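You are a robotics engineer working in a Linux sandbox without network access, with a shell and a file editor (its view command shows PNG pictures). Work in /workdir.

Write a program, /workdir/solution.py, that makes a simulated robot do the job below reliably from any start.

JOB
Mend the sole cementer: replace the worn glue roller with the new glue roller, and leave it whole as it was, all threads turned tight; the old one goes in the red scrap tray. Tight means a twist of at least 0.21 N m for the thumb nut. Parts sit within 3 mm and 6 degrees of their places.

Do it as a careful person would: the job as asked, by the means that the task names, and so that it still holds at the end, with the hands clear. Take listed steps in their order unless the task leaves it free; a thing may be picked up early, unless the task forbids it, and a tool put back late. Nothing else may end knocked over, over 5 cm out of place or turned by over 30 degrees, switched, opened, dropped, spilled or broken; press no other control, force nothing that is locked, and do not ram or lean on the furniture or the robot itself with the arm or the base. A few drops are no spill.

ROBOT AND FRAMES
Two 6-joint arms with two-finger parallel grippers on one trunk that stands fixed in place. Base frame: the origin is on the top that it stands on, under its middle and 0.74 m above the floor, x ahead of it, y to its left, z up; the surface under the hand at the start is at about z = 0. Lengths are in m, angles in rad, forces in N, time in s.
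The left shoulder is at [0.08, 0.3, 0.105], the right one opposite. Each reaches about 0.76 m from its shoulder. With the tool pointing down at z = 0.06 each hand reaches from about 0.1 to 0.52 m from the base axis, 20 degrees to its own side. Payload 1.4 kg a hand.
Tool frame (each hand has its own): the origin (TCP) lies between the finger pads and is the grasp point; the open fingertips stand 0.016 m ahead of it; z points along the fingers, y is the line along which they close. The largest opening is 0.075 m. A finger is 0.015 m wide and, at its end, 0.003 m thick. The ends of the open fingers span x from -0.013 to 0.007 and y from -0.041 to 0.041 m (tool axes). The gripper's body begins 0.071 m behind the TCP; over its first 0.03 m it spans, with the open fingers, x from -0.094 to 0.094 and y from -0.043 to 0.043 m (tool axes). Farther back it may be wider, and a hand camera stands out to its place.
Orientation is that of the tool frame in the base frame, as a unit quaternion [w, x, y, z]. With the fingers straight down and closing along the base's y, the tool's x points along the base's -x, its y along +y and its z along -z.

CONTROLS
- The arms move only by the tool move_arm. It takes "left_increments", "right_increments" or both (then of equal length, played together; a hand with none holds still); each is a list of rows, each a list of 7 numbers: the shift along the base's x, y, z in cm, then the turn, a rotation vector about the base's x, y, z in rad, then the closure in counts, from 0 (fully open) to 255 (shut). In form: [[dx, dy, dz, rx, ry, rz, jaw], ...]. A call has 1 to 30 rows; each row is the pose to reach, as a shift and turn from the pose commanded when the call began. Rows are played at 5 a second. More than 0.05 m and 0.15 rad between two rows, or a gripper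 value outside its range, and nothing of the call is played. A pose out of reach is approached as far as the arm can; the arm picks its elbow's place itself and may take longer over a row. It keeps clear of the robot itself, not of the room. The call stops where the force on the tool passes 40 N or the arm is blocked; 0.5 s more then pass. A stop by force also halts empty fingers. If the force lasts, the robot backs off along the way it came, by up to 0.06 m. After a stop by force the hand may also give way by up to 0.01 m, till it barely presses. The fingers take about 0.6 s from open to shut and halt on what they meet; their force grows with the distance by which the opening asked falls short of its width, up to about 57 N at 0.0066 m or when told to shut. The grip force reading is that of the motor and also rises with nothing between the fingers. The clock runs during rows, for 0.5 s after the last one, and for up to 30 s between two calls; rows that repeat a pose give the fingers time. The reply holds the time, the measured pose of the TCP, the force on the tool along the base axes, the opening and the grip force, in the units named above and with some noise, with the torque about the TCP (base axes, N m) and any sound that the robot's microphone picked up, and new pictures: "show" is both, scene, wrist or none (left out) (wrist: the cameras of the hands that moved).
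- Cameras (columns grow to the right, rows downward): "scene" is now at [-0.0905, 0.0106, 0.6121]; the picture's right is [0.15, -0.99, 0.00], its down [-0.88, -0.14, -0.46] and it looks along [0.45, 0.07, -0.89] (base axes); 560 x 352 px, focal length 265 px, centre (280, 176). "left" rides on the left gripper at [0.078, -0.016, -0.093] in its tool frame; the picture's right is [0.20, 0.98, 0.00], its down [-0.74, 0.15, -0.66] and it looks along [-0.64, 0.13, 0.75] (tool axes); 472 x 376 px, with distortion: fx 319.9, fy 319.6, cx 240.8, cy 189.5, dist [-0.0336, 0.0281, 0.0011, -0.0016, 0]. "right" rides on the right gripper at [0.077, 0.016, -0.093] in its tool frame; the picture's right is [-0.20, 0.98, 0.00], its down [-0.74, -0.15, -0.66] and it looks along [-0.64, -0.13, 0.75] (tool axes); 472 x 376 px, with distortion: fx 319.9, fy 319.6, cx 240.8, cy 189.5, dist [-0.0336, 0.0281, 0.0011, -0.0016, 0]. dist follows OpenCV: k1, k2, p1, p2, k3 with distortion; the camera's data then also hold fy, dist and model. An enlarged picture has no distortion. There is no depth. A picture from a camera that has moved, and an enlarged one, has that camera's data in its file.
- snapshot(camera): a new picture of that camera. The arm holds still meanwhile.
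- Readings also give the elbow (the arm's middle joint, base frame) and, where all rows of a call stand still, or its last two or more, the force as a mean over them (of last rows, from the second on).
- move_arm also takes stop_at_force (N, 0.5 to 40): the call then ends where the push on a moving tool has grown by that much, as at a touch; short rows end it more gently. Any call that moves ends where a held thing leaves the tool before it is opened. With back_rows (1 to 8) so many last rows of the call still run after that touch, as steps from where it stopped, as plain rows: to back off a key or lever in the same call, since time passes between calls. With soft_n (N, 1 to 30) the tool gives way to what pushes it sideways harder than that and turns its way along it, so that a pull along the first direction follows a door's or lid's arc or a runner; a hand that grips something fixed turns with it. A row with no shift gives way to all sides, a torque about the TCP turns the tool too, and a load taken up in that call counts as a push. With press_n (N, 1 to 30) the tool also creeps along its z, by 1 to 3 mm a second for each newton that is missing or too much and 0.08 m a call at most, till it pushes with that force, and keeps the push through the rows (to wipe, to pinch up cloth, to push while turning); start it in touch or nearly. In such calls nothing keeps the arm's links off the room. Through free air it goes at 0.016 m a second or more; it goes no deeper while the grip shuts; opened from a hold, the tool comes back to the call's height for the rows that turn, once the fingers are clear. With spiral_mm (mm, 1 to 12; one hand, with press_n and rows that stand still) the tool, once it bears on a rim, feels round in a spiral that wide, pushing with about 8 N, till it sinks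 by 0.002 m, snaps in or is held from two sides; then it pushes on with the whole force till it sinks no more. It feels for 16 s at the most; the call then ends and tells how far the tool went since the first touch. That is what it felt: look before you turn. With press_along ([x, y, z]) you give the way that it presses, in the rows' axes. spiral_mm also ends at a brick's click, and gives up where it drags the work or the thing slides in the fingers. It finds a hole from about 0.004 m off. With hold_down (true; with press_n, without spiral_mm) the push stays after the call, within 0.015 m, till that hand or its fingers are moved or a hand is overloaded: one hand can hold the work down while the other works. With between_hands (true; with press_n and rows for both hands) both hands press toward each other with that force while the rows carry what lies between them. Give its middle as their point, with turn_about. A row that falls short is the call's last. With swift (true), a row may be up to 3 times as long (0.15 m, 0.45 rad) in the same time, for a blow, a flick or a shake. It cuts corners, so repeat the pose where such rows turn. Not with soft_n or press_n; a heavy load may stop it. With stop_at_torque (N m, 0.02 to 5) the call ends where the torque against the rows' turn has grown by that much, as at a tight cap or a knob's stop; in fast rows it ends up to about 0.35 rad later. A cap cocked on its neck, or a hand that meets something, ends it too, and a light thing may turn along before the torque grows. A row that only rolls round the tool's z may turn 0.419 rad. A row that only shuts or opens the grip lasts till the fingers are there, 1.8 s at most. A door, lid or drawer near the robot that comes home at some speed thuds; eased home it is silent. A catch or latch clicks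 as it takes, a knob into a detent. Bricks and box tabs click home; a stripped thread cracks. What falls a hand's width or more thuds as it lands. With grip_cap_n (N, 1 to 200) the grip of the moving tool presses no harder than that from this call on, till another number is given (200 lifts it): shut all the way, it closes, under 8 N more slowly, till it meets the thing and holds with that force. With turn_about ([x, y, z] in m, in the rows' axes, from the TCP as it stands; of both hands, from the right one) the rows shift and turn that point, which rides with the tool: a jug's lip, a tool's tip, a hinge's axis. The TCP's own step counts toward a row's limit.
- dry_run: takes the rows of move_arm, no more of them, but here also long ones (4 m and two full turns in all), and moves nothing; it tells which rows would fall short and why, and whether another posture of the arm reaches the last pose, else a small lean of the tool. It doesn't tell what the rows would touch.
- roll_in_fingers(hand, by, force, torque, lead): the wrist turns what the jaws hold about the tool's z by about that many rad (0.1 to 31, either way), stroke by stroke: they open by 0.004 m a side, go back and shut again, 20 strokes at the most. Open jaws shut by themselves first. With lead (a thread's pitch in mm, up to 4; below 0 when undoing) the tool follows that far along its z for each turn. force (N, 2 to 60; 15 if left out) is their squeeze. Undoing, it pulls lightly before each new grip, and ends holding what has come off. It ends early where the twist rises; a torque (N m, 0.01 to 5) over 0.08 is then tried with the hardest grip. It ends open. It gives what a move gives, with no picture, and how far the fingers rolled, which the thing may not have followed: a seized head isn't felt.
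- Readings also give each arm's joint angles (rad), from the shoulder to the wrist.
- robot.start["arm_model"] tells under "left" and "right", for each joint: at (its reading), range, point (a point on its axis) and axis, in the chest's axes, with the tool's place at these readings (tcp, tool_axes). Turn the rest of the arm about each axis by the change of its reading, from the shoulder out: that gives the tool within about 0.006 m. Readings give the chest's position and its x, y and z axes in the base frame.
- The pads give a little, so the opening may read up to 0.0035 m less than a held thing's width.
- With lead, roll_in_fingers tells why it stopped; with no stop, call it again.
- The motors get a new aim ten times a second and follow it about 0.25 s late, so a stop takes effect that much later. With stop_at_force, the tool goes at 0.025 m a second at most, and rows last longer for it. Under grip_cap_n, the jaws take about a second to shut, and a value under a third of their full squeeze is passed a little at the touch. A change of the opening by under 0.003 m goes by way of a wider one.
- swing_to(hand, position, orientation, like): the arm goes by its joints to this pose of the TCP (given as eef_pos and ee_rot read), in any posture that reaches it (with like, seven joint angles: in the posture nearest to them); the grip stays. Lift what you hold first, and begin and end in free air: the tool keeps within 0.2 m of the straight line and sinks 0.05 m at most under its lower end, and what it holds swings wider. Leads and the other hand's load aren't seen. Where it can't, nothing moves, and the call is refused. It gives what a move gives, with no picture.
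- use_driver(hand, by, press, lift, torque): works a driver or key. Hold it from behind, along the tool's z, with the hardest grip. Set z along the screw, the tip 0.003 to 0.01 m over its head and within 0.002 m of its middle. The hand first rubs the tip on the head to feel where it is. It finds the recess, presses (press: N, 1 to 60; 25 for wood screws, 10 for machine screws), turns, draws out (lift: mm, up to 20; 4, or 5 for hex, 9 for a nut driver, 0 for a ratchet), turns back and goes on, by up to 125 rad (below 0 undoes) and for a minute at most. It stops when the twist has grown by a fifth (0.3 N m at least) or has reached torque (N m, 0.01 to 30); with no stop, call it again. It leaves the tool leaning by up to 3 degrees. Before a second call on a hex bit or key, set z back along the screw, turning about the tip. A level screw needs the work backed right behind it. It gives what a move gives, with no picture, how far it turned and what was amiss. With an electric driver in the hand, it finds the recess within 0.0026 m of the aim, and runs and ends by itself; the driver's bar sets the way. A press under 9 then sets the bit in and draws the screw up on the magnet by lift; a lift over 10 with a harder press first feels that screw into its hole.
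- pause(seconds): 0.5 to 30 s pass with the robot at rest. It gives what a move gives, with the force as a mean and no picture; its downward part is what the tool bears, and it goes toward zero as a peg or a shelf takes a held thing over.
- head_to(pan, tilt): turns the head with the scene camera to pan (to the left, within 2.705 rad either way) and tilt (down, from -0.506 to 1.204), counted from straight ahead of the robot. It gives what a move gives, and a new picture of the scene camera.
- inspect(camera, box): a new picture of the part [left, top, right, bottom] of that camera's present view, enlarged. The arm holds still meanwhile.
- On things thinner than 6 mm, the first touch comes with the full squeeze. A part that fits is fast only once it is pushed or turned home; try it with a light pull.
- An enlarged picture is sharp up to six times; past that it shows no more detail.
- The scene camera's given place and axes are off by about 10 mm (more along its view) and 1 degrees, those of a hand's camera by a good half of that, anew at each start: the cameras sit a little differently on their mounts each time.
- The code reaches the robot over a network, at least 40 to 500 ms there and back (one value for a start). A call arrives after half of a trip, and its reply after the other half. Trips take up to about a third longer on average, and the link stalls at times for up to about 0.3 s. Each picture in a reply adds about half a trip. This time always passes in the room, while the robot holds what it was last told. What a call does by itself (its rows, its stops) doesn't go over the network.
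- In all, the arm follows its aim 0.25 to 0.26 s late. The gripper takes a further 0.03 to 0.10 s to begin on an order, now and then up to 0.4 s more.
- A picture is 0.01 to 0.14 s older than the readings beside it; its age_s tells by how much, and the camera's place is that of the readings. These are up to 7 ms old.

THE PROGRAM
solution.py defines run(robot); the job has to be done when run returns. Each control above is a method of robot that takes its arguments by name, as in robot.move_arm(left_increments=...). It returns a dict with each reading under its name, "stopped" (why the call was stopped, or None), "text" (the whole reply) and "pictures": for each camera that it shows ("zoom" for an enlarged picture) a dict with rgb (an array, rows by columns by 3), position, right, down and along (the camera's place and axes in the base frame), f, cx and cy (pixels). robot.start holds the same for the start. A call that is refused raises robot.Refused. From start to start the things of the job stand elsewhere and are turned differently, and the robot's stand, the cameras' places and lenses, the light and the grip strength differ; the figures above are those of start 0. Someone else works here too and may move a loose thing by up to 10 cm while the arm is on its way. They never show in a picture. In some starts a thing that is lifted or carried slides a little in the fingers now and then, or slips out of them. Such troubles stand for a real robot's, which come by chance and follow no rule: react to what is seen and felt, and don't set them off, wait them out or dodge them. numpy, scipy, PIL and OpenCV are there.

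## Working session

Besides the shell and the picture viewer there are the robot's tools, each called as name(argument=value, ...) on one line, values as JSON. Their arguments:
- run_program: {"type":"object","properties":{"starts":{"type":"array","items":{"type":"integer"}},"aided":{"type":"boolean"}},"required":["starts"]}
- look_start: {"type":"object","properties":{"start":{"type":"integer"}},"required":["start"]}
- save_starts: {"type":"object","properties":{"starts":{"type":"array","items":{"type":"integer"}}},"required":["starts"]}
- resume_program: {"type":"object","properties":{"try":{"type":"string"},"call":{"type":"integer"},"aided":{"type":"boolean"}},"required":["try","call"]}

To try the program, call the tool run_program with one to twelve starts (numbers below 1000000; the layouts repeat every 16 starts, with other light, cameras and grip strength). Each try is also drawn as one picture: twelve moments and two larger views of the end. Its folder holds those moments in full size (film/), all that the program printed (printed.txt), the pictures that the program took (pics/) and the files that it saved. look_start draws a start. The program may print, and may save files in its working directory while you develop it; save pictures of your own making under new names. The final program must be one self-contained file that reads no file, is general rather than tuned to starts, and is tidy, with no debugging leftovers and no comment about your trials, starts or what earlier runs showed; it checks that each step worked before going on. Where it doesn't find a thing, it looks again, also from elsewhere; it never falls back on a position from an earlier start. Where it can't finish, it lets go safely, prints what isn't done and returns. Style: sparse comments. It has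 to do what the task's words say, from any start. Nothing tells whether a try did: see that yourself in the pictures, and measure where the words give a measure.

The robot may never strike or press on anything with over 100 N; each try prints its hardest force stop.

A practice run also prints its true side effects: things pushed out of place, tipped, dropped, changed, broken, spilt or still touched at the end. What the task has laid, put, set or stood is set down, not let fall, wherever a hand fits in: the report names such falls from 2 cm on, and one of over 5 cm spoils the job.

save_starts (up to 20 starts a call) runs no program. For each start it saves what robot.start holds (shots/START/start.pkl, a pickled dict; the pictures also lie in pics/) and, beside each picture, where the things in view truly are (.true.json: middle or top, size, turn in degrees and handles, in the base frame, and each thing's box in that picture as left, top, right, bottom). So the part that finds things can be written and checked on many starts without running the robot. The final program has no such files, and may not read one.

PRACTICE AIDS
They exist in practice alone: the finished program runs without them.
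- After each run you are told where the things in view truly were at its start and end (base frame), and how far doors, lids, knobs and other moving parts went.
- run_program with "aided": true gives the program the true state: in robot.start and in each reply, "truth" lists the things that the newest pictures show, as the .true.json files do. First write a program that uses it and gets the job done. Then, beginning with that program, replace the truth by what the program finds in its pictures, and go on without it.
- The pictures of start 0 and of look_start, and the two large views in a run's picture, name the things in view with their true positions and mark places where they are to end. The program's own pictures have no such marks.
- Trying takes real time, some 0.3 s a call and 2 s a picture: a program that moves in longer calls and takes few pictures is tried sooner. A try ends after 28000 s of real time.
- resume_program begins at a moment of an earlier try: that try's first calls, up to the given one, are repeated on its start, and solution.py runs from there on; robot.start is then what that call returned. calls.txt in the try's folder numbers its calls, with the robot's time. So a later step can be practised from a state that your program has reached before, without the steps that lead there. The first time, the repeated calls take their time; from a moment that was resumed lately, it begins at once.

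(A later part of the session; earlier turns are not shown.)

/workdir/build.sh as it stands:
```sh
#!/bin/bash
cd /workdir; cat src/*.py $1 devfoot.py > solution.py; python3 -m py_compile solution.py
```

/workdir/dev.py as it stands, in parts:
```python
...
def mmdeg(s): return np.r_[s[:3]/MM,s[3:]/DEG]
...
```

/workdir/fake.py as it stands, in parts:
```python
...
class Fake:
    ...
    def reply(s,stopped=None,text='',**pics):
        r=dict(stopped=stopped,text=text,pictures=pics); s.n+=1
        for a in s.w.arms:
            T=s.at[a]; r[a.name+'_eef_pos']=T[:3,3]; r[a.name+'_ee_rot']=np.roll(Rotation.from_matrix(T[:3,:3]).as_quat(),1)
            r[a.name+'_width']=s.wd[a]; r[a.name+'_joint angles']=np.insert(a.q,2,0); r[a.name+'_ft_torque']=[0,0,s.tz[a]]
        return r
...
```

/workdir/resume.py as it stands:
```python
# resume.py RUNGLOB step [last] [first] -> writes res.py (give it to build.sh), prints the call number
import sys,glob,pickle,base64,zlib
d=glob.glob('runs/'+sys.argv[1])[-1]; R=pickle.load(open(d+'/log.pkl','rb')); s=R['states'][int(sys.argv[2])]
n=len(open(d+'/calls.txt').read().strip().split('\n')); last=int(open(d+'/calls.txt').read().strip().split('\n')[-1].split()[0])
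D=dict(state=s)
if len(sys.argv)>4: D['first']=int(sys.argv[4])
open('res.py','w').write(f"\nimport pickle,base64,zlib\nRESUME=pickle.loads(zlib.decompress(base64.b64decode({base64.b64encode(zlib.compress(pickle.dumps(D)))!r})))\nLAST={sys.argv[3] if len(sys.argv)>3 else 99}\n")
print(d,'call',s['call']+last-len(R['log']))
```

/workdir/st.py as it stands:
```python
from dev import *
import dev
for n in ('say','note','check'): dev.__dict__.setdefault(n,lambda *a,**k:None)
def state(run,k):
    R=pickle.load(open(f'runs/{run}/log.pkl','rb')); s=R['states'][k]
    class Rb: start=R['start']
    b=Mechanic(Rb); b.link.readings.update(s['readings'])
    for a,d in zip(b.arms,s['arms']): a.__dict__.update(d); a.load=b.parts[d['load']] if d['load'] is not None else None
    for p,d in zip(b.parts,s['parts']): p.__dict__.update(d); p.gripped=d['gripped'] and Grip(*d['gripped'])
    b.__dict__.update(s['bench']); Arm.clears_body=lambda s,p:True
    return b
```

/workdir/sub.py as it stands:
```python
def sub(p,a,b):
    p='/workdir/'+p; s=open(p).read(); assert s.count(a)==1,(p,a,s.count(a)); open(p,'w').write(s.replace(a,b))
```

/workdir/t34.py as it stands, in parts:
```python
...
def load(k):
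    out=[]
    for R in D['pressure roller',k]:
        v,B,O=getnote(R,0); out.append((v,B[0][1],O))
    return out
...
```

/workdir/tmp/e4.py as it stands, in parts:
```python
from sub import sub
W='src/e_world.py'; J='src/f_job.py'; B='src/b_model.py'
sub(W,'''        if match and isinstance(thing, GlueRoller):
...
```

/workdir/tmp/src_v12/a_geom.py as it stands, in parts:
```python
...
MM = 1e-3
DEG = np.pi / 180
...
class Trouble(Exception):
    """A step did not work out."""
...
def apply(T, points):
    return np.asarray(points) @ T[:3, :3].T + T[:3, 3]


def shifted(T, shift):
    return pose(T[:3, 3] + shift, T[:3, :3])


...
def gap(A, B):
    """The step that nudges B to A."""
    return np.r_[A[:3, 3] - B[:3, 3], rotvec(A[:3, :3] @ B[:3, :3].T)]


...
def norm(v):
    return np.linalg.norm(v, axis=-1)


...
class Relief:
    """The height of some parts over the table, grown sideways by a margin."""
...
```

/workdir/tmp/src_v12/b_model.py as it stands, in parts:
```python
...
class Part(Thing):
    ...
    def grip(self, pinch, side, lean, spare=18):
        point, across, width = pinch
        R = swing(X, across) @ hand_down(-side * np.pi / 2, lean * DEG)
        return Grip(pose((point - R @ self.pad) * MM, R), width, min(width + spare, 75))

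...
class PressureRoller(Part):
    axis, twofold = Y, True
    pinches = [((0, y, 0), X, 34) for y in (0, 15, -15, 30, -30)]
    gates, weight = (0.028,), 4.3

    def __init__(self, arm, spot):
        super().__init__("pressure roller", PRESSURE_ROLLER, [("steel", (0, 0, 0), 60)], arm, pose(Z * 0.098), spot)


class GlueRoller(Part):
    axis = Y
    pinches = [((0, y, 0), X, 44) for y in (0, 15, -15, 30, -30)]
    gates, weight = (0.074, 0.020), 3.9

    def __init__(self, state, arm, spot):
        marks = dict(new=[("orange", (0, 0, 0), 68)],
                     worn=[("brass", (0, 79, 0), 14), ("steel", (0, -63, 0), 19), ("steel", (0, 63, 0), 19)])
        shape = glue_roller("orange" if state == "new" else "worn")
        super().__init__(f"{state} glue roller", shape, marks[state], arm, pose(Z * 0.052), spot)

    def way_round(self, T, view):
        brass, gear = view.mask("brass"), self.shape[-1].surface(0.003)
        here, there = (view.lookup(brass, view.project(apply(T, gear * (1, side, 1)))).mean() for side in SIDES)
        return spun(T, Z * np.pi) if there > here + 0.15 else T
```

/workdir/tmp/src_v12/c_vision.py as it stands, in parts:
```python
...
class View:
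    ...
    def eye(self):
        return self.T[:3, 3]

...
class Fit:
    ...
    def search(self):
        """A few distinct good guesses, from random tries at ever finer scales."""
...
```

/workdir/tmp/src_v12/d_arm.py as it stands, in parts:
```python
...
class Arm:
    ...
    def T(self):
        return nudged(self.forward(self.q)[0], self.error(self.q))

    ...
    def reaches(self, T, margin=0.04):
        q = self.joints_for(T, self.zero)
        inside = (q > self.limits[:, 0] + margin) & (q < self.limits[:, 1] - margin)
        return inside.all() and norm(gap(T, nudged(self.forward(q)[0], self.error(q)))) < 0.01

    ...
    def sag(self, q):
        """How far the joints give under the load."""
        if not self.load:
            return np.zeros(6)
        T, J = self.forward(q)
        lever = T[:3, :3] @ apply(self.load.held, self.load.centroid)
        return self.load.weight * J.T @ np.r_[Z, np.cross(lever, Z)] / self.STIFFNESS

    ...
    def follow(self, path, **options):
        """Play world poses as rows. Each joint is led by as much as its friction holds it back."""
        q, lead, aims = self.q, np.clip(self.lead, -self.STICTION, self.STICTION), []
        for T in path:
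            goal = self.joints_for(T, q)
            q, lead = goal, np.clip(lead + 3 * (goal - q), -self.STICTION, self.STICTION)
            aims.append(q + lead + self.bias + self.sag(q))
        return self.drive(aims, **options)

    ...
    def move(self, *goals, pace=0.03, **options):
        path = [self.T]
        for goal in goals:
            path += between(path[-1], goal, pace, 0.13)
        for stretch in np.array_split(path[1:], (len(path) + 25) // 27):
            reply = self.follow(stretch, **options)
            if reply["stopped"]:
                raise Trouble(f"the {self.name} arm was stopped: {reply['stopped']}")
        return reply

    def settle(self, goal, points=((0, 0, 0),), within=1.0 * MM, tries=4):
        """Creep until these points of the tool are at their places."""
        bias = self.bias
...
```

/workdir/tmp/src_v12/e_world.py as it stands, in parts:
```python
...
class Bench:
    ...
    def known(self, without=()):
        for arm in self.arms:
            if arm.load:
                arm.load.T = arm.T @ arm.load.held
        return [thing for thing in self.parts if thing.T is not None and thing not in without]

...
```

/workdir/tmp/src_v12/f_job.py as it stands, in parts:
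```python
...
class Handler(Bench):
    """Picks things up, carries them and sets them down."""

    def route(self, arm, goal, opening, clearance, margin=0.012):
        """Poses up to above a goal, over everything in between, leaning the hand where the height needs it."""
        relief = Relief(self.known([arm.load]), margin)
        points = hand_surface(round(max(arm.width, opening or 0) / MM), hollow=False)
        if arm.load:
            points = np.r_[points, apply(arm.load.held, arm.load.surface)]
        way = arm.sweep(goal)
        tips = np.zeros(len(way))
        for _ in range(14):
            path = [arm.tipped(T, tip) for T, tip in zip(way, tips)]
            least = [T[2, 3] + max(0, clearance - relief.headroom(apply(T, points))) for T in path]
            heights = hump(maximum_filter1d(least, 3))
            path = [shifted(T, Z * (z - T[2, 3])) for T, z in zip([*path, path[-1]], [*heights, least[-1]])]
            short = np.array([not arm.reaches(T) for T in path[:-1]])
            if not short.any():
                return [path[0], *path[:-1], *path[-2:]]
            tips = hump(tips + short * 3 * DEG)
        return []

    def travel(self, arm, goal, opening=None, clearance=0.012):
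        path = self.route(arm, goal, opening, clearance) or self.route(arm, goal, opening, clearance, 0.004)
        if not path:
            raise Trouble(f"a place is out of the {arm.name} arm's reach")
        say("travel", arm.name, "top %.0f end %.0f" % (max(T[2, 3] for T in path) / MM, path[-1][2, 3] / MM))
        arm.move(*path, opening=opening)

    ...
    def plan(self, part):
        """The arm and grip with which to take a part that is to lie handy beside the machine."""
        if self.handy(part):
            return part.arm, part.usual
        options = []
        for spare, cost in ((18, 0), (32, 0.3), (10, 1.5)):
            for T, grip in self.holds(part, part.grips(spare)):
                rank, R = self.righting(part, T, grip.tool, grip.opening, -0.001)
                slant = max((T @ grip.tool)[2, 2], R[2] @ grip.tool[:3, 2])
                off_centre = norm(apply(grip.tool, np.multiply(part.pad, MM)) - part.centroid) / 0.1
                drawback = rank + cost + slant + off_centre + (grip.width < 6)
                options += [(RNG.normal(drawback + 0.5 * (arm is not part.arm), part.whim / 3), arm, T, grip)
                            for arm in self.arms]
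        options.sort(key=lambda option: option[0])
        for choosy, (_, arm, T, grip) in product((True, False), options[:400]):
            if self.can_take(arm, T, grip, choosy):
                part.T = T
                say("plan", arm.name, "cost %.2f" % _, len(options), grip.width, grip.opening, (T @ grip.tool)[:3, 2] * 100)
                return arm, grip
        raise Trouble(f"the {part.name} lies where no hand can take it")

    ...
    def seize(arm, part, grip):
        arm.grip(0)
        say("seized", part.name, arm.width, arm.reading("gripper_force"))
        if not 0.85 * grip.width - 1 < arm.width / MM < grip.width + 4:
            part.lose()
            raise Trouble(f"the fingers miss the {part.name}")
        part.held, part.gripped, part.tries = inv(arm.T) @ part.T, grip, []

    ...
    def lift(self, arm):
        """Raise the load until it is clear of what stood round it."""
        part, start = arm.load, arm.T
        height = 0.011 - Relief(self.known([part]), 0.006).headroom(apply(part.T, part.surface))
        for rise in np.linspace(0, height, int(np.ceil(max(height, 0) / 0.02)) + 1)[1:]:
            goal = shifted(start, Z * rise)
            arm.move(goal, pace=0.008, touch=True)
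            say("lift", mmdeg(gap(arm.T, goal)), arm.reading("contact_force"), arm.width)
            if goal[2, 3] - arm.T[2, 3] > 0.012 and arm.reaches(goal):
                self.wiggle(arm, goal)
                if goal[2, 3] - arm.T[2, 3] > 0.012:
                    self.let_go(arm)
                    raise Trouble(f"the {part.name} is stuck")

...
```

View /workdir/tmp/a.png

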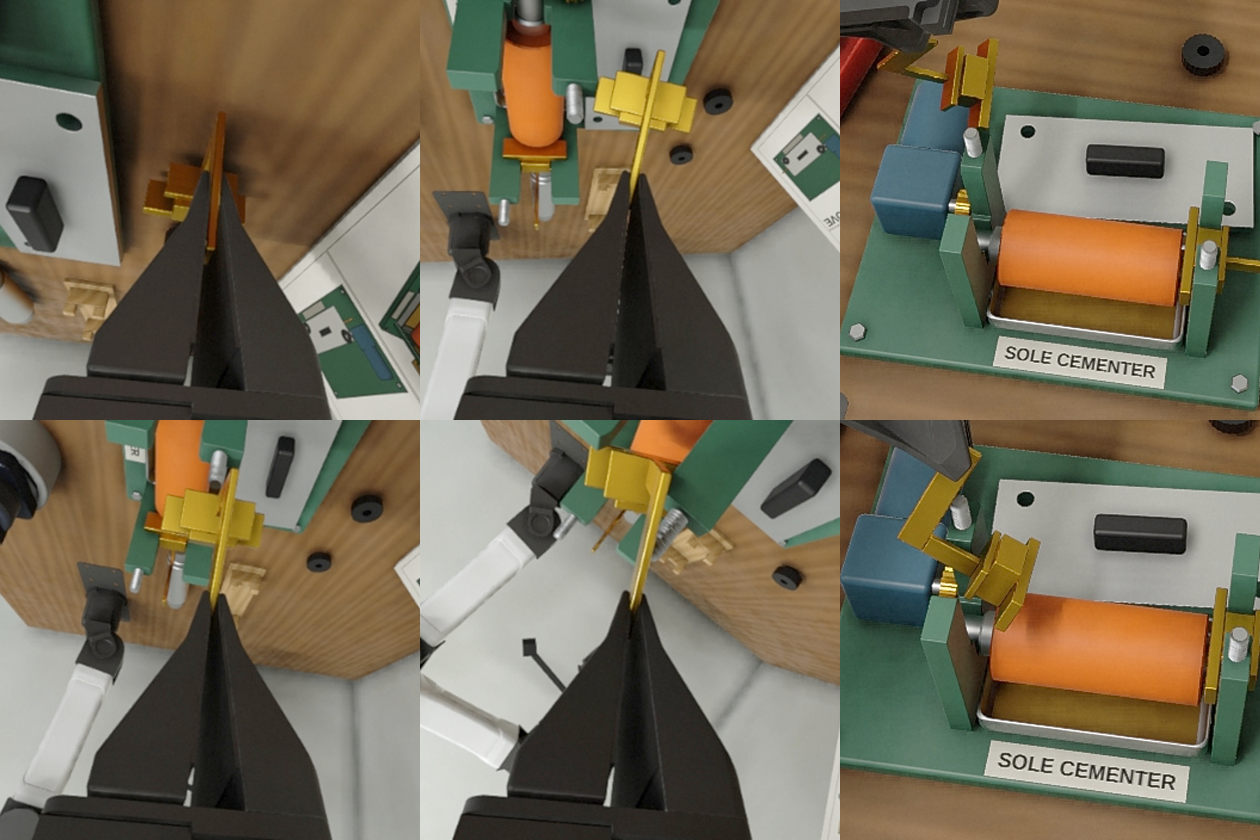

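```bash
cd /workdir && cat > t53.py <<'EOF'
from st import *
for run in sorted(glob.glob('runs/030_*')):
    R=pickle.load(open(run+'/log.pkl','rb'))
    B=np.array([[a['bias'] for a in s['arms']] for s in R['states'].values()])/DEG
    print(run[5:],np.abs(B).max(0).round(1).tolist())
R=pickle.load(open('runs/030_start248/log.pkl','rb'))
for k in (9,10,11,12,13,14,15,16): print(k,R['states'][k]['arms'][0]['bias']/DEG)
for i in range(643,662):
    n,k,r=R['log'][i][:3]
    if n=='move_arm': print(i+1,len(k.get('left_increments',[])),r.get('left_joint angles'),r.get('left_eef_pos'),r.get('left_contact_force'),r['left_ft_torque'],r['left_width'],r['left_elbow'], r['time'])
print(np.array(R['log'][655][1]['left_increments']))
EOF
python3 t53.py
```

```text
030_start245 [[0.4, 0.5, 0.7, 1.0, 0.4, 0.8], [0.3, 0.2, 0.5, 0.2, 0.7, 0.6]]
030_start248 [[0.9, 1.3, 0.9, 4.7, 2.3, 1.6], [0.6, 1.1, 0.8, 0.6, 0.6, 0.5]]
030_start251 [[0.2, 0.3, 0.3, 0.4, 0.3, 1.0], [0.5, 0.4, 0.6, 0.4, 0.3, 0.4]]
030_start256 [[0.7, 0.7, 1.4, 2.3, 0.7, 0.9], [0.5, 0.4, 0.4, 0.3, 0.6, 0.5]]
030_start257 [[0.8, 1.0, 0.7, 0.7, 0.7, 1.6], [0.3, 0.7, 0.4, 0.4, 0.4, 0.2]]
030_start258 [[0.6, 0.7, 0.6, 1.0, 1.1, 1.7], [0.5, 0.3, 0.5, 0.2, 0.2, 0.6]]
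030_start259 [[0.4, 0.4, 0.8, 1.1, 0.5, 1.5], [0.3, 0.4, 0.3, 0.4, 0.2, 0.4]]
030_start260 [[0.2, 0.3, 0.3, 0.4, 0.3, 1.0], [0.4, 0.2, 0.4, 0.2, 0.4, 0.7]]
030_start261 [[0.3, 0.4, 0.5, 0.4, 0.8, 0.3], [0.3, 0.6, 0.4, 0.3, 0.5, 0.7]]
030_start262 [[0.5, 0.3, 0.4, 0.3, 0.5, 0.6], [0.6, 0.5, 0.7, 0.3, 0.8, 0.6]]
030_start263 [[0.4, 0.5, 0.3, 0.2, 0.3, 0.3], [0.5, 0.5, 0.4, 0.4, 0.4, 0.5]]
030_start264 [[0.3, 0.9, 0.5, 4.1, 1.0, 1.2], [0.4, 0.5, 0.5, 0.5, 0.2, 0.5]]
9 [ 0.21 -0.29 -0.06  0.32  0.27  0.43]
10 [ 0.21 -0.29 -0.06  0.32  0.27  0.43]
11 [ 0.9  -0.36  0.47  4.75 -2.22  1.59]
12 [ 0.9  -0.36  0.47  4.75 -2.22  1.59]
13 [ 0.9  -0.36  0.47  4.75 -2.22  1.59]
14 [ 0.9  -0.36  0.47  4.75 -2.22  1.59]
15 [ 0.18  0.84 -0.94  1.41  1.36 -0.55]
16 [-0.05 -0.09  0.18 -1.04  1.57 -0.73]
645 17 [0.461, 0.185, 0.0, 1.669, 1.14, 1.255, -1.11] [0.3561, 0.1372, 0.1093] [-0.7, 0.9, -0.5] [0.07, 0.0, 0.01] 0.0213 [0.1211, 0.269, 0.3651] 965.5
647 8 [0.468, 0.204, 0.0, 1.726, 1.061, 1.257, -1.11] [0.3585, 0.1337, 0.0895] [2.0, -0.8, 1.7] [0.03, 0.02, 0.01] 0.0213 [0.126, 0.2669, 0.3641] 968.7
649 4 [0.478, 0.236, 0.0, 1.869, 0.881, 1.264, -1.096] [0.3568, 0.1316, 0.0441] [0.4, 0.4, 1.0] [0.0, 0.05, 0.01] 0.0213 [0.1329, 0.2619, 0.3622] 971.3
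651 1 [0.475, 0.25, 0.0, 1.862, 0.892, 1.262, -1.103] [0.3563, 0.1329, 0.0415] [-2.8, 1.2, -1.2] [-0.02, 0.01, 0.01] 0.0213 [0.1358, 0.2609, 0.3608] 973.2
652 1 [0.473, 0.248, 0.0, 1.861, 0.887, 1.262, -1.108] [0.3585, 0.1326, 0.0421] [-4.3, 0.2, -2.9] [0.04, -0.05, 0.05] 0.0213 [0.1358, 0.2609, 0.3608] 974.2
653 2 [0.475, 0.248, 0.0, 1.861, 0.887, 1.262, -1.108] [0.3582, 0.1319, 0.042] [-1.3, 0.7, -0.1] [-0.09, -0.02, -0.02] 0.0026 [0.1358, 0.2609, 0.3608] 975.4
654 2 [0.475, 0.248, 0.0, 1.826, 0.935, 1.262, -1.108] [0.3576, 0.1322, 0.051] [0.7, 0.7, -2.5] [0.06, -0.01, -0.04] 0.0026 [0.135, 0.2611, 0.361] 976.6
656 16 [0.714, -0.463, 0.0, 1.878, 1.326, 1.374, -0.85] [0.2133, 0.167, 0.2026] [7.8, 0.2, 1.9] [-0.07, -0.43, 0.11] 0.0031 [-0.0141, 0.364, 0.3408] 981.4
661 2 [0.723, -0.445, 0.0, 1.833, 1.365, 1.389, -0.843] [0.2128, 0.1685, 0.211] [4.3, 0.7, -2.2] [-0.01, -0.23, 0.08] 0.0029 [-0.0101, 0.362, 0.3433] 987.7
662 2 [0.717, -0.424, 0.0, 1.777, 1.484, 1.349, -0.845] [0.1947, 0.1765, 0.2164] [-0.4, 0.9, -5.7] [0.07, -0.09, -0.03] 0.0026 [-0.007, 0.358, 0.3459] 989.0
[[ -0.09   0.15   2.03   0.01   0.01   0.01 255.  ]
 [ -0.09   0.15   2.03   0.01   0.01   0.01 255.  ]
 [ -2.56   0.17   3.58   0.01   0.02   0.   255.  ]
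 [ -4.22   0.16   3.62   0.01   0.01   0.   255.  ]
 [ -6.14   0.41   3.66   0.     0.01   0.   255.  ]
 [ -8.3    0.94   4.16   0.01   0.02   0.01 255.  ]
 [-10.19   1.43   5.39   0.01   0.02   0.01 255.  ]
 [-10.54   1.45   8.43  -0.     0.01   0.01 255.  ]
 [-11.22   1.7   11.01  -0.     0.01   0.01 255.  ]
 [-11.88   1.93  13.58  -0.     0.01   0.01 255.  ]
 [-13.91   2.69  13.11   0.     0.02   0.01 255.  ]
 [-15.65   3.36  13.07  -0.     0.02   0.02 255.  ]
 [-17.31   4.08  13.03  -0.01   0.02   0.02 255.  ]
 [-18.89   4.85  12.98  -0.01   0.02   0.02 255.  ]
 [-18.89   4.85  12.98  -0.01   0.02   0.02 255.  ]
 [-18.85   4.8   12.96  -0.01   0.02   0.02 255.  ]]
```

```bash
cd /workdir; cat > t54.py <<'EOF'
from st import *
import re
for run in sorted(glob.glob('runs/030_*')+glob.glob('runs/029_*')+glob.glob('runs/023_*')):
    L=open(run+'/log.txt').read().split('\n'); R=None
    for i,l in enumerate(L):
        if '----- fit gap block' in l and 'travel left' in L[i+1]:
            j=next((j for j in range(i,min(i+40,len(L))) if 'seized gap' in L[j]),None)
            if j is None: continue
            j=next(j for j in range(j,len(L)) if 'travel left' in L[j]); c=int(L[j][1:].split(']')[0])
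            R=R or pickle.load(open(run+'/log.pkl','rb'))
            n,k,r=R['log'][c]; rows=np.array(k['left_increments'])
            ch=next((x for x in L[j:j+8] if 'check gap' in x),'')
            print(run[5:],L[j-1].split('at')[1].split('rot')[0],L[j].split('left')[1],'F',r['left_contact_force'],ch.split('block')[-1][:100])
EOF
python3 t54.py; sed -n '/===== round 4 /,/===== round 5 /p' runs/030_start256/log.txt | tail -22 | cut -c1-200;  sed -n '/===== round 3 /,/===== round 4 /p' runs/030_start257/log.txt | tail -12 | cut -c1-200
```

```text
023_start230  [355.  110.8  38. ]   top 194 end 193 F [2.1, -0.4, -0.3]  at [174.3 155.  179.9] rot [ 0.8 -0.1  0.3] err [ 0.3  0.  -0.1] true yaw/tilt 90.0 0
023_start234  [358.7 108.2  38.5]   top 194 end 193 F [2.3, -1.1, 0.5]  at [174.7 153.1 181.7] rot [-1.  -0.1 -0.1] err [-0.3  0.1  0.7] true yaw/tilt 90.0 1
023_start235  [358.5 111.5  39.7]   top 193 end 193 F [1.1, -0.4, 1.0]  at [173.3 154.3 177.8] rot [ 0.1 -0.5 -0.1] err [0.3 0.3 0.8] true yaw/tilt 90.0 1
023_start236  [358.9 117.3  40.2]   top 194 end 194 F [0.6, -0.4, 0.3]  at [174.3 153.2 179.8] rot [-1.   0.4 -0. ] err [0.3 0.2 0.8] true yaw/tilt 90.0 2
023_start237  [357.7 110.5  38.4]   top 193 end 192 F [1.7, 0.1, -0.7]  at [174.8 154.6 178.6] rot [-0.7 -0.1 -0.2] err [-0.2  0.6  0.6] true yaw/tilt 90.0 1
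023_start238  [358.  109.7  37.7]   top 191 end 189 F [1.6, 0.9, 1.2]  at [173.  153.5 177. ] rot [-2.2 -1.3 -0.8] err [-0.   0.5  0. ] true yaw/tilt 89.0 3
023_start239  [357.4 108.6  37.3]   top 193 end 192 F [0.2, 0.2, -1.2]  at [173.6 157.8 178.3] rot [-0.8  0.3  0.1] err [-0.4 -0.2  0.3] true yaw/tilt 90.0 2
023_start240  [344.4 209.   39.4]   top 193 end 189 F [2.2, 1.0, -0.5]  at [175.2 154.1 177.5] rot [-5.6 -2.9 -0.5] err [ 0.2 -0.9  0.5] true yaw/tilt 89.0 8
023_start240  [344.4 209.   39.4]   top 193 end 189 F [2.2, 1.0, -0.5]  at [175.2 154.1 177.5] rot [-5.6 -2.9 -0.5] err [ 0.2 -0.9  0.5] true yaw/tilt 89.0 8
023_start241  [359.5 110.   39.4]   top 193 end 193 F [1.3, 0.3, -0.4]  at [175.9 155.9 178.9] rot [ 0.  -0.3 -0.2] err [-0.1 -0.1 -0.1] true yaw/tilt 90.0 1
023_start242  [355.8 111.1  38.8]   top 194 end 193 F [0.6, -0.5, 0.8]  at [173.8 156.4 182. ] rot [ 0.3  0.1 -0.1] err [-0.2 -0.6  0. ] true yaw/tilt 90.0 0
023_start243  [359.1 169.6  39. ]   top 193 end 192 F [0.9, 1.7, -1.0]  at [175.1 154.5 179. ] rot [-0.4  0.1 -0.4] err [ 0.1  0.5 -0. ] true yaw/tilt 89.0 1
023_start309  [356.8 109.4  38.9]   top 193 end 190 F [-0.2, 0.4, -0.6]  at [171.9 154.1 178. ] rot [-5.1 -3.7 -0.1] err [-0.1  0.1  0. ] true yaw/tilt 90.0 7
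029_start244  [357.8 110.7  38. ]   top 194 end 194 F [1.0, -1.0, 0.5]  at [175.1 155.1 179.6] rot [0.2 0.  0.1] err [0.1 0.1 0.6] true yaw/tilt 90.0 0
029_start244  [359.4 109.   37.7]   top 192 end 192 F [0.9, 0.2, -1.7]  at [173.5 154.1 179. ] rot [ 0.6 -0.3 -0.2] err [-0.5  0.1  0. ] true yaw/tilt 90.0 0
029_start246  [356.4 111.3  39.6]   top 192 end 192 F [1.1, -0.1, -1.0]  at [175.3 155.  178.4] rot [-0.2 -0.7 -0. ] err [0.3 0.  0.4] true yaw/tilt 90.0 1
029_start247  [358.  108.5  37.6]   top 194 end 193 F [1.7, 0.4, 0.4]  at [174.6 155.2 179. ] rot [-1.1 -0.1 -0.2] err [-0.4  0.2  0. ] true yaw/tilt 90.0 2
029_start249  [366.8 109.2  37.7]   top 194 end 193 F [2.1, -0.6, 1.6]  at [172.2 155.4 177.8] rot [-1.3  1.2  0.2] err [0.2 0.4 0.8] true yaw/tilt 90.0 2
029_start250  [359.6 108.5  40.4]   top 193 end 193 F [1.1, 0.6, 0.4]  at [176.1 153.  180.2] rot [-0.  -0.1 -0.2] err [0.1 0.  0.2] true yaw/tilt 90.0 0
029_start251  [287.8  98.7  51.5]   top 193 end 192 F [1.9, 0.1, -1.2]  at [174.4 152.8 177.4] rot [0.5 0.4 0.2] err [ 0.4 -0.2  0.4] true yaw/tilt 90.0 1
029_start252  [360.5 108.1  37.2]   top 194 end 193 F [2.0, 0.5, 0.0]  at [175.5 154.8 178.7] rot [-0.7 -0.7 -0.1] err [ 0.5 -0.2 -0.3] true yaw/tilt 90.0 0
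029_start253  [347.3 107.7  37.5]   top 194 end 193 F [6.3, -1.9, 2.3]  at [210.9 147.7 160. ] rot [17.4 -7.9  3.9] err [-0.1  0.7  1. ] true yaw/tilt 95.0 20
029_start253  [354.  109.   38.8]   top 194 end 193 F [1.6, 0.4, 0.1]  at [174.3 156.2 178.3] rot [-0.8  0.1  0.4] err [ 0.3 -0.8  0.3] true yaw/tilt 90.0 2
029_start254  [356.9 111.2  37. ]   top 193 end 191 F [0.9, 0.5, -0.3]  at [174.1 152.4 178. ] rot [-1.3 -1.5 -0.3] err [ 0.1 -0.6  1. ] true yaw/tilt 90.0 3
029_start255  [356.9 110.6  38.4]   top 194 end 193 F [0.4, -1.5, 0.0] 
029_start255  [ 370.3 -161.2   49.8]   top 194 end 194 F [-0.2, -1.7, 0.0]  at [174.6 156.2 186.3] rot [-0.2 -0.6  0.3] err [-0.4  0.2  1.3] true yaw/tilt 90.0 1
030_start245  [356.6 110.3  39.1]   top 192 end 189 F [2.3, -0.2, 0.6]  at [174.7 155.5 177.2] rot [-3.6 -3.6  0.2] err [-0.3 -0.5  1.2] true yaw/tilt 90.0 6
030_start248  [358.7 110.   39.4]   top 192 end 192 F [7.8, 0.2, 1.9]  at [217.2 141.4 193.1] rot [ -3.3 -10.8   0.3] err [-8.8 -9.6 34.1] true yaw/tilt 102.0 34
030_start248  [390.4  12.1  37.6]   top 192 end 192 F [1.4, -1.0, -0.5]  at [176.4 152.1 180.5] rot [-0.9 -0.2 -0.4] err [-0.6  0.1  0.5] true yaw/tilt 90.0 1
030_start251  [357.7 110.7  37. ]   top 192 end 191 F [0.6, -0.6, 1.5]  at [175.  155.  177.7] rot [ 0.1  0.5 -0.2] err [-0.  -0.   0.7] true yaw/tilt 90.0 0
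030_start256  [356.1  96.8  39.1]   top 194 end 192 F [1.5, 0.4, -0.2]  at [173.6 153.  179.8] rot [-3.5 -1.9 -0.1] err [-0.4  0.   0.8] true yaw/tilt 90.0 5
030_start257  [358.2 109.3  38.3]   top 192 end 191 F [0.9, 1.2, -0.5]  at [177.3 156.2 175.8] rot [-0.4 -0.7 -0.1] err [ 0.3  0.2 -0.2] true yaw/tilt 90.0 1
030_start260  [357.6 109.1  37.2]   top 193 end 193 F [0.0, -1.9, 0.6]  at [174.7 155.  178.8] rot [-0.3 -0.1  0.4] err [-0.3  0.  -0.2] true yaw/tilt 90.0 1
030_start261  [356.3 107.4  41.3]   top 191 end 190 F [0.6, 0.3, -0.1]  at [172.5 156.2 180. ] rot [-3.3 -2.4 -0.1] err [-0.5  0.2  1. ] true yaw/tilt 90.0 5
030_start263  [359.6 109.   38.8]   top 194 end 193 F [1.4, 0.8, -0.9]  at [174.2 154.9 183.6] rot [-0.5 -0.3 -0.1] err [ 0.2 -0.1  0.6] true yaw/tilt 90.0 2
030_start264  [356.1 112.1  38. ]   top 193 end 193 F [5.9, -1.5, 0.2]  at [211.  144.7 163.1] rot [21.8 -8.2  2.1] err [-0.   0.7  1.1] true yaw/tilt 94.0 23
030_start264  [353.7 111.   36.9]   top 194 end 194 F [1.4, 0.5, 0.3]  at [174.  155.6 181.3] rot [-0.9  0.1  0.2] err [0.  0.6 0.3] true yaw/tilt 90.0 1
[317] #76 measure thumb nut n=36 0.66 [ 0.2 -0.1  0.  -0.   0.  -0. ]
[317]    check thumb nut at [348.5 -78.1   7.6] rot [-0.   0.  -0.1] err [ 0.5 -0.1 -0.4] true yaw/tilt -130.0 0
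[322] ----- park gap block
[322] travel left top 169 end 153
[324] #77 sight left n=221 w=1.3 sd=0.6 0.65 [ 0.2 -0.   0.6 -0.2 -0.3 -0.1]
[326] #78 sight left n=213 w=1.3 sd=0.5 0.63 [ 0.2  0.7 -0.6 -0.  -0.  -0. ]
[331] seized gap block 0.0027 57.3
[332] lift [ 0.5  0.6 -1.6 -0.1 -0.2 -0.1] [-2.8  0.1 -4.8] 0.0027
[333] lift [ 0.6  0.2 -0.7 -0.4 -0.4 -0.2] [-0.9  0.5  0.6] 0.0026
[334] lift [ 0.9 -1.5 -2.1 -0.6 -0.4 -0.2] [-0.9  0.9 -4.2] 0.0022
[335] lift [ 1.5 -3.  -1.2 -0.7 -0.1 -0.3] [ 0.1  0.2 -1.9] 0.0022
[336] lift [ 1.2 -3.1 -2.6 -0.9 -0.1  0.2] [-1.4 -0.6 -4.8] 0.0022
[337] #79 sight left n=183 w=1.3 sd=0.8 0.57 [-0.7  0.   0.  -0.   0.1 -0.1]
[338]  watch 3 0.77 [-0.6  0.3  0.7  0.1 -0.  -0. ]
[338] #80 measure gap block n=119 0.77 [ -0.1   2.6 -35.    5.2  -0.1   0.1]
[338] #81 measure gap block n=119 0.77 [ -0.1   2.6 -35.    5.2  -0.1   0.1]
[338]    check gap block at [175.4 153.2 140.5] rot [ 4.3 -0.1  0.2] err [0.4 0.2 0.5] true yaw/tilt 90.0 3
[340] room True 0.0 10.016675001984412 0.0 0
[340] travel left top 225 end 89
[341]    >> move_arm stopped in row 9 (left hand): the held thing left the tool; the commanded pose is now the measured one ['heard: thud', 'stopped in row 9 (left hand): the held thing left the tool;
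[341] TROUBLE the gap block slipped out of the fingers
[341] ===== round 5 t=561.5
[258] lift [ 0.3  1.4 -0.6  0.5 -0.1  0.1] [-1.2 -4.9 -6.8] 0.0335
[259] lift [ 0.5  1.4  0.9  0.3 -0.1 -0.1] [-2.  -3.4 -6.2] 0.0335
[260] #60 sight right n=100 w=1.3 sd=0.7 0.70 [-0.6 -0.2 -0.6 -0.2  0.1  0.3]
[261]  watch 3 0.82 [ 0.3 -0.2 -0.1 -0.  -0.  -0. ]
[261] #61 measure pressure roller n=96 0.75 [ 0.5 -0.1  0.3 -0.2  0.  -0.2]
[261] #62 measure pressure roller n=96 0.75 [ 0.5 -0.1  0.3 -0.2  0.  -0.2]
[261]    check pressure roller at [175.3  71.1 142.4] rot [-0.  -0.  -0.1] err [0.3 0.1 0.4] true yaw/tilt -90.0 0
[263] room True 0.0 0.0 0.0 0
[263] travel right top 166 end 35
[264]    >> move_arm stopped in row 21 (right hand): the held thing left the tool; the commanded pose is now the measured one ['stopped in row 21 (right hand): the held thing left the tool; the comman
[264] TROUBLE the pressure roller slipped out of the fingers
[264] ===== round 4 t=553.7
```

```bash
cd /workdir && cat > t55.py <<'EOF'
from st import *
import re,collections
W=collections.defaultdict(list); C=collections.defaultdict(list)
for run in sorted(glob.glob('runs/030_*')+glob.glob('runs/029_*')+glob.glob('runs/023_*')+glob.glob('runs/021_*')+glob.glob('runs/019_*')):
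    L=open(run+'/log.txt').read().split('\n'); act=''; st=0
    for l in L:
        if '-----' in l: act=l.split('-----')[1].strip(); st=0; plan=False
        if '] plan ' in l: plan=True
        m=re.search(r'seized (.*) ([\d.]+) [\d.]+$',l)
        if m: W[m[1]].append(round(float(m[2])*1e3,1)); st=1 if st==0 else st
        if 'TROUBLE' in l: st=9
        m=re.search(r'travel (\w+)',l)
        if m and st==1: st=2; arm=m[1]
        m=re.search(r'measure (.*) n=\d+ [\d.]+ \[(.*)\]',l)
        if m and st==2 and m[1] in act:
            v=np.array(m[2].split(),float); st=3
            if not plan: C[act,arm].append(round(float(norm(v[3:] if 'nut' not in act else v[3:5])),1))
for k,v in W.items(): print(k,sorted(collections.Counter(np.round(np.array(v)*2)/2).items()))
for k,v in sorted(C.items()): print(k,len(v),'median',np.median(v),'top',sorted(v)[-9:])
R=pickle.load(open('runs/030_start248/log.pkl','rb'))
print(np.array([[a['q']-np.delete(s['readings'][n+'_joint angles'],2) for a,n in zip(s['arms'],('left','right'))] for s in R['states'].values()]).__abs__().max(0)*1000)
EOF
python3 t55.py | sed 's/np.float64//g'
```

```text
thumb nut [((7.0), 4), ((16.0), 1), ((26.5), 43), ((27.0), 499), ((27.5), 602), ((28.0), 597), ((28.5), 1215), ((29.0), 343)]
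bridge plate [((13.5), 62), ((14.0), 105)]
pressure roller [((0.0), 2), ((33.5), 125)]
gap block [((0.0), 1), ((2.5), 158), ((3.0), 97), ((21.5), 47), ((22.0), 1), ((22.5), 16), ((51.5), 2)]
worn glue roller [((0.0), 1), ((43.0), 3), ((43.5), 65), ((46.0), 4)]
new glue roller [((0.0), 5), ((43.0), 4), ((43.5), 57)]
('fit bridge plate', 'left') 54 median 1.0 top [1.3, 1.3, 1.4, 1.5, 1.5, 1.7, 1.8, 1.9, 2.0]
('fit gap block', 'left') 58 median 0.6 top [1.1, 1.1, 1.1, 1.8, 2.3, 3.1, 12.4, 19.4, 25.0]
('fit gap block', 'right') 55 median 0.6 top [2.8, 2.9, 2.9, 2.9, 3.2, 3.2, 3.3, 3.3, 3.4]
('fit new glue roller', 'right') 56 median 0.1 top [0.2, 0.2, 0.2, 0.2, 0.2, 0.2, 0.2, 0.3, 0.7]
('fit pressure roller', 'right') 55 median 0.1 top [0.5, 0.5, 0.6, 0.8, 0.9, 0.9, 1.0, 1.1, 1.5]
('fit thumb nut', 'left') 56 median 0.1 top [0.1, 0.1, 0.1, 0.1, 0.1, 0.1, 0.2, 0.3, 0.3]
('fit thumb nut', 'right') 54 median 0.0 top [0.1, 0.2, 0.2, 0.2, 0.2, 0.6, 0.8, 1.2, 1.4]
('park bridge plate', 'left') 56 median 0.3 top [0.6, 0.7, 0.7, 0.7, 0.8, 0.8, 0.9, 0.9, 0.9]
('park gap block', 'left') 54 median 0.4 top [0.7, 0.7, 0.7, 0.8, 1.0, 1.3, 1.9, 4.2, 5.3]
('park gap block', 'right') 55 median 0.4 top [0.8, 0.8, 0.8, 0.9, 0.9, 1.1, 3.5, 4.5, 11.3]
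('park pressure roller', 'right') 56 median 0.1 top [0.2, 0.2, 0.2, 0.2, 0.2, 0.2, 0.2, 0.3, 0.3]
('park thumb nut', 'left') 57 median 0.1 top [0.2, 0.2, 0.2, 0.2, 0.2, 0.3, 0.3, 0.3, 0.3]
('park thumb nut', 'right') 57 median 0.2 top [0.3, 0.3, 0.3, 0.3, 0.3, 0.3, 0.3, 0.4, 0.4]
('scrap worn glue roller', 'left') 57 median 0.1 top [0.2, 0.2, 0.2, 0.2, 0.3, 0.3, 0.4, 0.5, 0.8]
[[ 3.32  6.65 13.02  2.77  6.25  5.54]
 [ 5.    5.35  8.84  3.53  2.44  3.01]]
```

```bash
cd /workdir && python3 - <<'EOF'
from sub import sub
f='src/f_job.py'
sub(f,'''    def route(self, arm, goal, opening, clearance, margin=0.012):
        """Poses up to above a goal, over everything in between, leaning the hand where the height needs it."""
        relief = Relief(self.known([arm.load]), margin)
''','''    def route(self, arm, goal, opening, clearance, berth=3):
        """Poses up to above a goal, over everything in between, leaning the hand where the height needs it.

        The arm cuts corners, so it is up berth poses before an obstacle and stays up as long after it.
        """
        relief = Relief(self.known([arm.load]), 0.004 * berth)
''')
sub(f,'''maximum_filter1d(least, 3)''','''maximum_filter1d(least, 2 * berth + 1)''')
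sub(f,'''        path = self.route(arm, goal, opening, clearance) or self.route(arm, goal, opening, clearance, 0.004)
''','''        path = self.route(arm, goal, opening, clearance) or self.route(arm, goal, opening, clearance, berth=1)
''')
sub(f,'''            goal = shifted(start, Z * rise)
            arm.move(goal, pace=0.008, touch=True)
''','''            goal = shifted(start, Z * rise)
            if not arm.reaches(goal, margin=0):
                break
            arm.move(goal, pace=0.008, touch=True)
''')
sub(f,'''> 0.012 and arm.reaches(goal):''','''> 0.012:''')
sub(f,'''< grip.width + 4:''','''< grip.width + 1.5:''')
sub(f,'''                drawback = rank + cost + slant + off_centre + (grip.width < 6)
''','''                drawback = rank + cost + slant + (grip.width < 6) + off_centre * (1 if len(part.tries) < 3 else -1)
''')
f='src/d_arm.py'
sub(f,'''            aims.append(q + lead + self.bias + self.sag(q))
''','''            aims.append(np.clip(q + lead + self.bias + self.sag(q), *(self.limits + (0.01, -0.01)).T))
''')
sub(f,'''        path = [self.T]
        for goal in goals:''','''        path, bias = [self.T], self.bias
        for goal in goals:''')
sub(f,'''                raise Trouble(f"the {self.name} arm was stopped: {reply['stopped']}")
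        return reply
''','''                raise Trouble(f"the {self.name} arm was stopped: {reply['stopped']}")
            if not options.get("touch") and norm(gap(stretch[-1], self.T)[:3]) > 0.03:
                self.bias = bias
                raise Trouble(f"the {self.name} arm does not get where it is sent")
''')
f='src/b_model.py'
sub(f,'''    pinches = [((0, y, 0), X, 34) for y in (0, 15, -15, 30, -30)]
''','''    pinches = [*[((0, y, 0), X, 34) for y in (0, 15, -15, 30, -30)], *[((0, y, 0), X, 24) for y in (70, -70)]]
''') if 0 else None
sub(f,'''    pinches = [((0, y, 0), X, 44) for y in (0, 15, -15, 30, -30)]
''','''    pinches = [*[((0, y, 0), X, 44) for y in (0, 15, -15, 30, -30)], *[((0, y, -5), X, 22) for y in (63, -63)]]
''')
EOF
grep -n "\.move(" src/*.py | grep -E "=\s*\w+\.move|move\(.*\)\[" ; grep -n "def between" -A8 src/a_geom.py
cat > t56.py <<'EOF'
from fake import *
import dev
_r=Handler.route
def route(self,arm,goal,opening,clearance,berth=3):
    p=_r(self,arm,goal,opening,clearance,berth)
    if sys._getframe(1).f_code.co_name=='travel' or not p:
        o=_r(self,arm,goal,opening,clearance,1)
        lean=lambda P:max([np.degrees(np.arccos(-T[2,2])) for T in P] or [0])
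        if not p or lean(p)>lean(o)+1: print('ROUTE',sys._getframe(1).f_code.co_name,berth,arm.name,arm.load and arm.load.name,len(p),'lean %.0f vs %.0f'%(lean(p),lean(o)), 'end tip %.0f'%(norm(gap(p[-1],goal)[3:])/DEG if p else -1), 'start tip %.0f'%(norm(gap(p[0],arm.T)[3:])/DEG if p else -1))
    return p
Handler.route=route
r=Fake(sys.argv[1]); t=time.time(); run(r); print('calls',r.n,time.time()-t)
EOF
export OMP_NUM_THREADS=1; python3 t56.py 8 > tmp/f1.txt 2>&1 & python3 t56.py 4 > tmp/f2.txt 2>&1; wait; for f in tmp/f[12].txt; do grep -E -e "-----|TROUBLE|ROUTE|SIM (hand|out)|Not fin|replaced|calls|Error" $f; done
```

```text
83:def between(A, B, pace, arc):
84-    step = gap(B, A)
85-    count = int(max(norm(step[:3]) / pace, norm(step[3:]) / arc)) + 1
86-    return [nudged(A, step * k / count) for k in range(1, count + 1)]
87-
88-
89-def norm(v):
90-    return np.linalg.norm(v, axis=-1)
91-
ROUTE travel 3 right None 13 lean 17 vs 15 end tip 3 start tip 0
----- park thumb nut
----- park thumb nut
----- park bridge plate
----- park pressure roller
----- park gap block
----- park gap block
----- scrap worn glue roller
----- fit new glue roller
----- fit gap block
----- fit gap block
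----- fit pressure roller
----- fit bridge plate
----- fit thumb nut
----- fit thumb nut
The glue roller is replaced, both thumb nuts are tight and the worn roller lies in the scrap tray.
calls 723 193.36854910850525
ROUTE travel 3 right None 13 lean 17 vs 15 end tip 3 start tip 0
----- park thumb nut
----- park thumb nut
----- park bridge plate
----- park pressure roller
----- park gap block
----- park gap block
----- scrap worn glue roller
----- fit new glue roller
----- fit gap block
----- fit gap block
----- fit pressure roller
----- fit bridge plate
----- fit thumb nut
----- fit thumb nut
The glue roller is replaced, both thumb nuts are tight and the worn roller lies in the scrap tray.
calls 736 202.23825216293335
```

```bash
cd /workdir && cat > t57.py <<'EOF'
from st import *
import dev
dev.say=lambda *a:print(*a)
for run,k in (('030_start259',9),('030_start262',12),('030_start262',16)):
    b=state(run,k); p=b.worn; print(run,k,p.T is not None and mmdeg(gap(p.T,np.eye(4))),len(p.tries))
    t=time.time()
    try: a,g=b.plan(p); print(a.name,g.width,g.opening,apply(g.tool,np.multiply(p.pad,MM))/MM,time.time()-t)
    except Trouble as e: print(e,time.time()-t)
EOF
OMP_NUM_THREADS=1 python3 t57.py; sed -n '/===== round 16 /,$p' runs/030_start262/log.txt | grep -E "worn|tray|TROUBLE" | cut -c1-160 | head -20; python3 resume.py 030_start259 8 11 && ./build.sh res.py
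```

```text
030_start259 9 [266.65 303.25  25.97  -0.07   0.06  93.15] 1
plan left cost 98.97 182 22 54 [ -1.41  25.7  -96.63]
left 22 54 [  0. -63.  -5.] 3.033897638320923
030_start262 12 [294.79 255.6   22.    -0.08   0.08  90.33] 2
plan left cost -0.07 82 22 54 [   0.     -0.18 -100.  ]
left 22 54 [  0. -63.  -5.] 2.4558000564575195
030_start262 16 [391.65 347.73  24.92   0.44  -0.63  -0.73] 0
left 44 62 [0. 0. 0.] 0.05557394027709961
[949] #276 measure scrap tray n=55 0.63 [-5.4  0.5 -0.   0.1 -0.1 -2.3]
[949]    check scrap tray at [257.2 394.1  17.5] rot [ 0.1 -0.1 -1.5] err [-20.8   9.1  -0.5] true yaw/tilt -90.0 0
[950] #277 measure worn glue roller n=54 0.52 [-22.1   3.4  -0.2   0.4  -0.   -0.4]
[950]    check worn glue roller at [346.2 340.5  21.9] rot [ 0.4 -0.6 -0.4] err [-21.8   7.5  -0.1] true yaw/tilt -90.0 53
[967] ----- park worn glue roller
[967] TROUBLE the worn glue roller lies where no hand can take it
runs/030_start259 call 478
```

```bash
cd /workdir && sed -n '/===== round 10 /,$p' runs/030_start262/log.txt | grep -E -A1 "watch 5" | grep -E "watch 5|worn|tray" | cut -c1-110 | awk 'NR<=14 || NR>60' | head -60; echo; cat runs/030_*/log.txt runs/029_*/log.txt | grep "watch 5" | python3 -c "
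import sys,numpy as np
V=np.array([[float(l.split('watch 5')[1].split('[')[0])]+[float(x) for x in l.split('[')[2].split(']')[0].split()] for l in sys.stdin]); n=np.hypot(V[:,1],V[:,2])
print(len(V),np.percentile(V[:,0],[1,5,50]),np.percentile(n,[50,90,99,100]))
for lo,hi in ((0,.4),(.4,.45),(.45,.5),(.5,.55),(.55,1)):
    m=(V[:,0]>lo)&(V[:,0]<=hi); print(lo,hi,m.sum(),m.any() and np.percentile(n[m],[50,90,100]))
"
```

```text
[695]  watch 5 0.73 [ 0.  -0.9  0.   0.  -0.  -0. ]
[697]  watch 5 0.31 [-0.4  3.7  0.  -0.  -0.   0. ]
[698] #144 find worn glue roller odd=0.5 0.41 [275.8 264.2  56.5   2.9   3.2  92.5]
[702]  watch 5 0.33 [-0.4  3.4 -0.   0.   0.   0. ]
[704] #148 find worn glue roller odd=0.7 0.17 [214.2 203.6 141.   -1.6   0.5 -30. ]
[708]  watch 5 0.39 [ 11.7 -14.8   0.2   0.    0.   -0. ]
[710]  watch 5 0.71 [-7.1  4.2 -0.1 -0.  -0.   0. ]
[711] #152 find worn glue roller odd=1.7 0.18 [132.1  39.  184.4  49.1  31.   73.9]
[714]  watch 5 0.63 [ 8.3 -6.8  0.2  0.   0.  -0. ]
[715] #155 find worn glue roller odd=2.2 0.21 [ 279.7 -163.4  119.2   43.8   20.6   43.3]
[719]  watch 5 0.36 [ 0.7  2.2 -0.   0.   0.   0. ]
[720] #159 measure scrap tray n=52 0.31 [-1.1 -0.2 -0.  -0.1 -0.1  4. ]
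[721]  watch 5 0.74 [ 2.7 -3.2  0.   0.   0.  -0. ]
[722]  watch 5 0.40 [1.4 2.5 0.  0.  0.  0. ]
[884] #241 measure scrap tray n=55 0.69 [-21.8   6.4  -0.2   0.3   0.2   0.6]
[885]  watch 5 0.69 [ 2.5 -3.5  0.   0.   0.  -0. ]
[887]  watch 5 0.47 [-11.4   5.7  -0.2  -0.   -0.    0. ]
[888] #242 recall worn glue roller 0.46 [293.2 254.3  22.4  -0.5  -0.4  90.5]
[893]  watch 5 0.33 [-0.9  3.4 -0.   0.   0.   0. ]
[895] #247 recall worn glue roller 0.50 [280.2 260.5  18.8  -1.   -0.8  90.3]
[900]  watch 5 0.41 [ 10.4 -14.    0.1   0.    0.   -0. ]
[902]  watch 5 0.32 [-1.5  3.4 -0.   0.  -0.   0. ]
[903] #252 recall worn glue roller 0.49 [281.7 261.1  19.8  -0.9  -0.8  90.3]
[904]  watch 5 0.66 [ 0.2 -0.9  0.  -0.  -0.  -0. ]
[905] #253 find worn glue roller odd=2.3 0.18 [166.1  39.2  81.9  52.6  58.6  82.1]
[948]  watch 5 0.38 [ 0.3  2.4 -0.   0.   0.   0. ]
[949] #276 measure scrap tray n=55 0.63 [-5.4  0.5 -0.   0.1 -0.1 -2.3]
[951]  watch 5 0.62 [ 8.9 -8.3  0.1  0.   0.  -0. ]
[954]  watch 5 0.70 [-7.4  5.  -0.1 -0.  -0.   0. ]
[956]  watch 5 0.63 [  7.1 -11.9  -0.    0.    0.   -0. ]
[958]  watch 5 0.71 [-6.2  4.8 -0.1 -0.  -0.  -0. ]

1255 [0.35 0.62 0.74] [ 3.80788655 11.01362792 18.33653016 24.5277394 ]
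0 0.4 20 [ 3.23371328  4.46689255 18.86610718]
0.4 0.45 6 [12.54846878 17.98184104 18.52349859]
0.45 0.5 6 [ 8.18352003 15.56314193 18.3806964 ]
0.5 0.55 3 [6.2        8.08829906 8.56037382]
0.55 1 1220 [ 3.82032007 10.98007199 24.5277394 ]
```

resume_program(try="030_start259", call=478, aided=true)

```text
start 259: the program ran to its end; ended at 1238 s after 163 calls; force stops 0; side effects: gr roller worn is still touched; gr scrap is still touched; picture: runs/031_start259/film.png
truly, at the start (base frame, m): new glue roller middle [0.269, -0.206, 0.03], turned -90.0 degrees; bridge plate middle [0.175, 0.07, 0.132], turned -90.0 degrees; gap block middle [0.175, -0.014, 0.094], turned -90.0 degrees; gap block middle [0.175, 0.154, 0.094], turned 90.0 degrees; thumb nut middle [0.151, 0.004, 0.134], turned -90.0 degrees; thumb nut middle [0.199, 0.136, 0.134], turned -90.0 degrees; worn glue roller middle [0.175, 0.074, 0.052], turned -90.0 degrees; red scrap tray top [0.286, 0.376, 0.004], turned -89.0 degrees; scrap tray middle [0.286, 0.376, 0.018], turned -89.0 degrees; leaflet middle [0.52, 0.029, 0.133], turned -97.0 degrees
truly, at the end (base frame, m): new glue roller middle [0.269, -0.206, 0.03], turned -90.0 degrees; pressure roller middle [0.173, -0.165, 0.017], turned -90.0 degrees; bridge plate middle [0.276, 0.068, 0.026], turned -90.0 degrees; gap block middle [0.349, -0.167, 0.03], turned -90.0 degrees; gap block middle [0.357, 0.132, 0.03], turned 90.0 degrees; thumb nut middle [0.346, -0.076, 0.008], turned -44.0 degrees; thumb nut middle [0.376, 0.06, 0.008], turned -67.0 degrees; worn glue roller middle [0.274, 0.309, 0.022], turned 4.0 degrees; red scrap tray top [0.281, 0.443, 0.031], turned -87.0 degrees; scrap tray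 middle [0.281, 0.44, 0.044], turned -87.0 degrees; heel block middle [-0.05, 0.29, 0.032], turned 179.0 degrees; leaflet middle [0.52, 0.029, 0.133], turned -97.0 degrees
```

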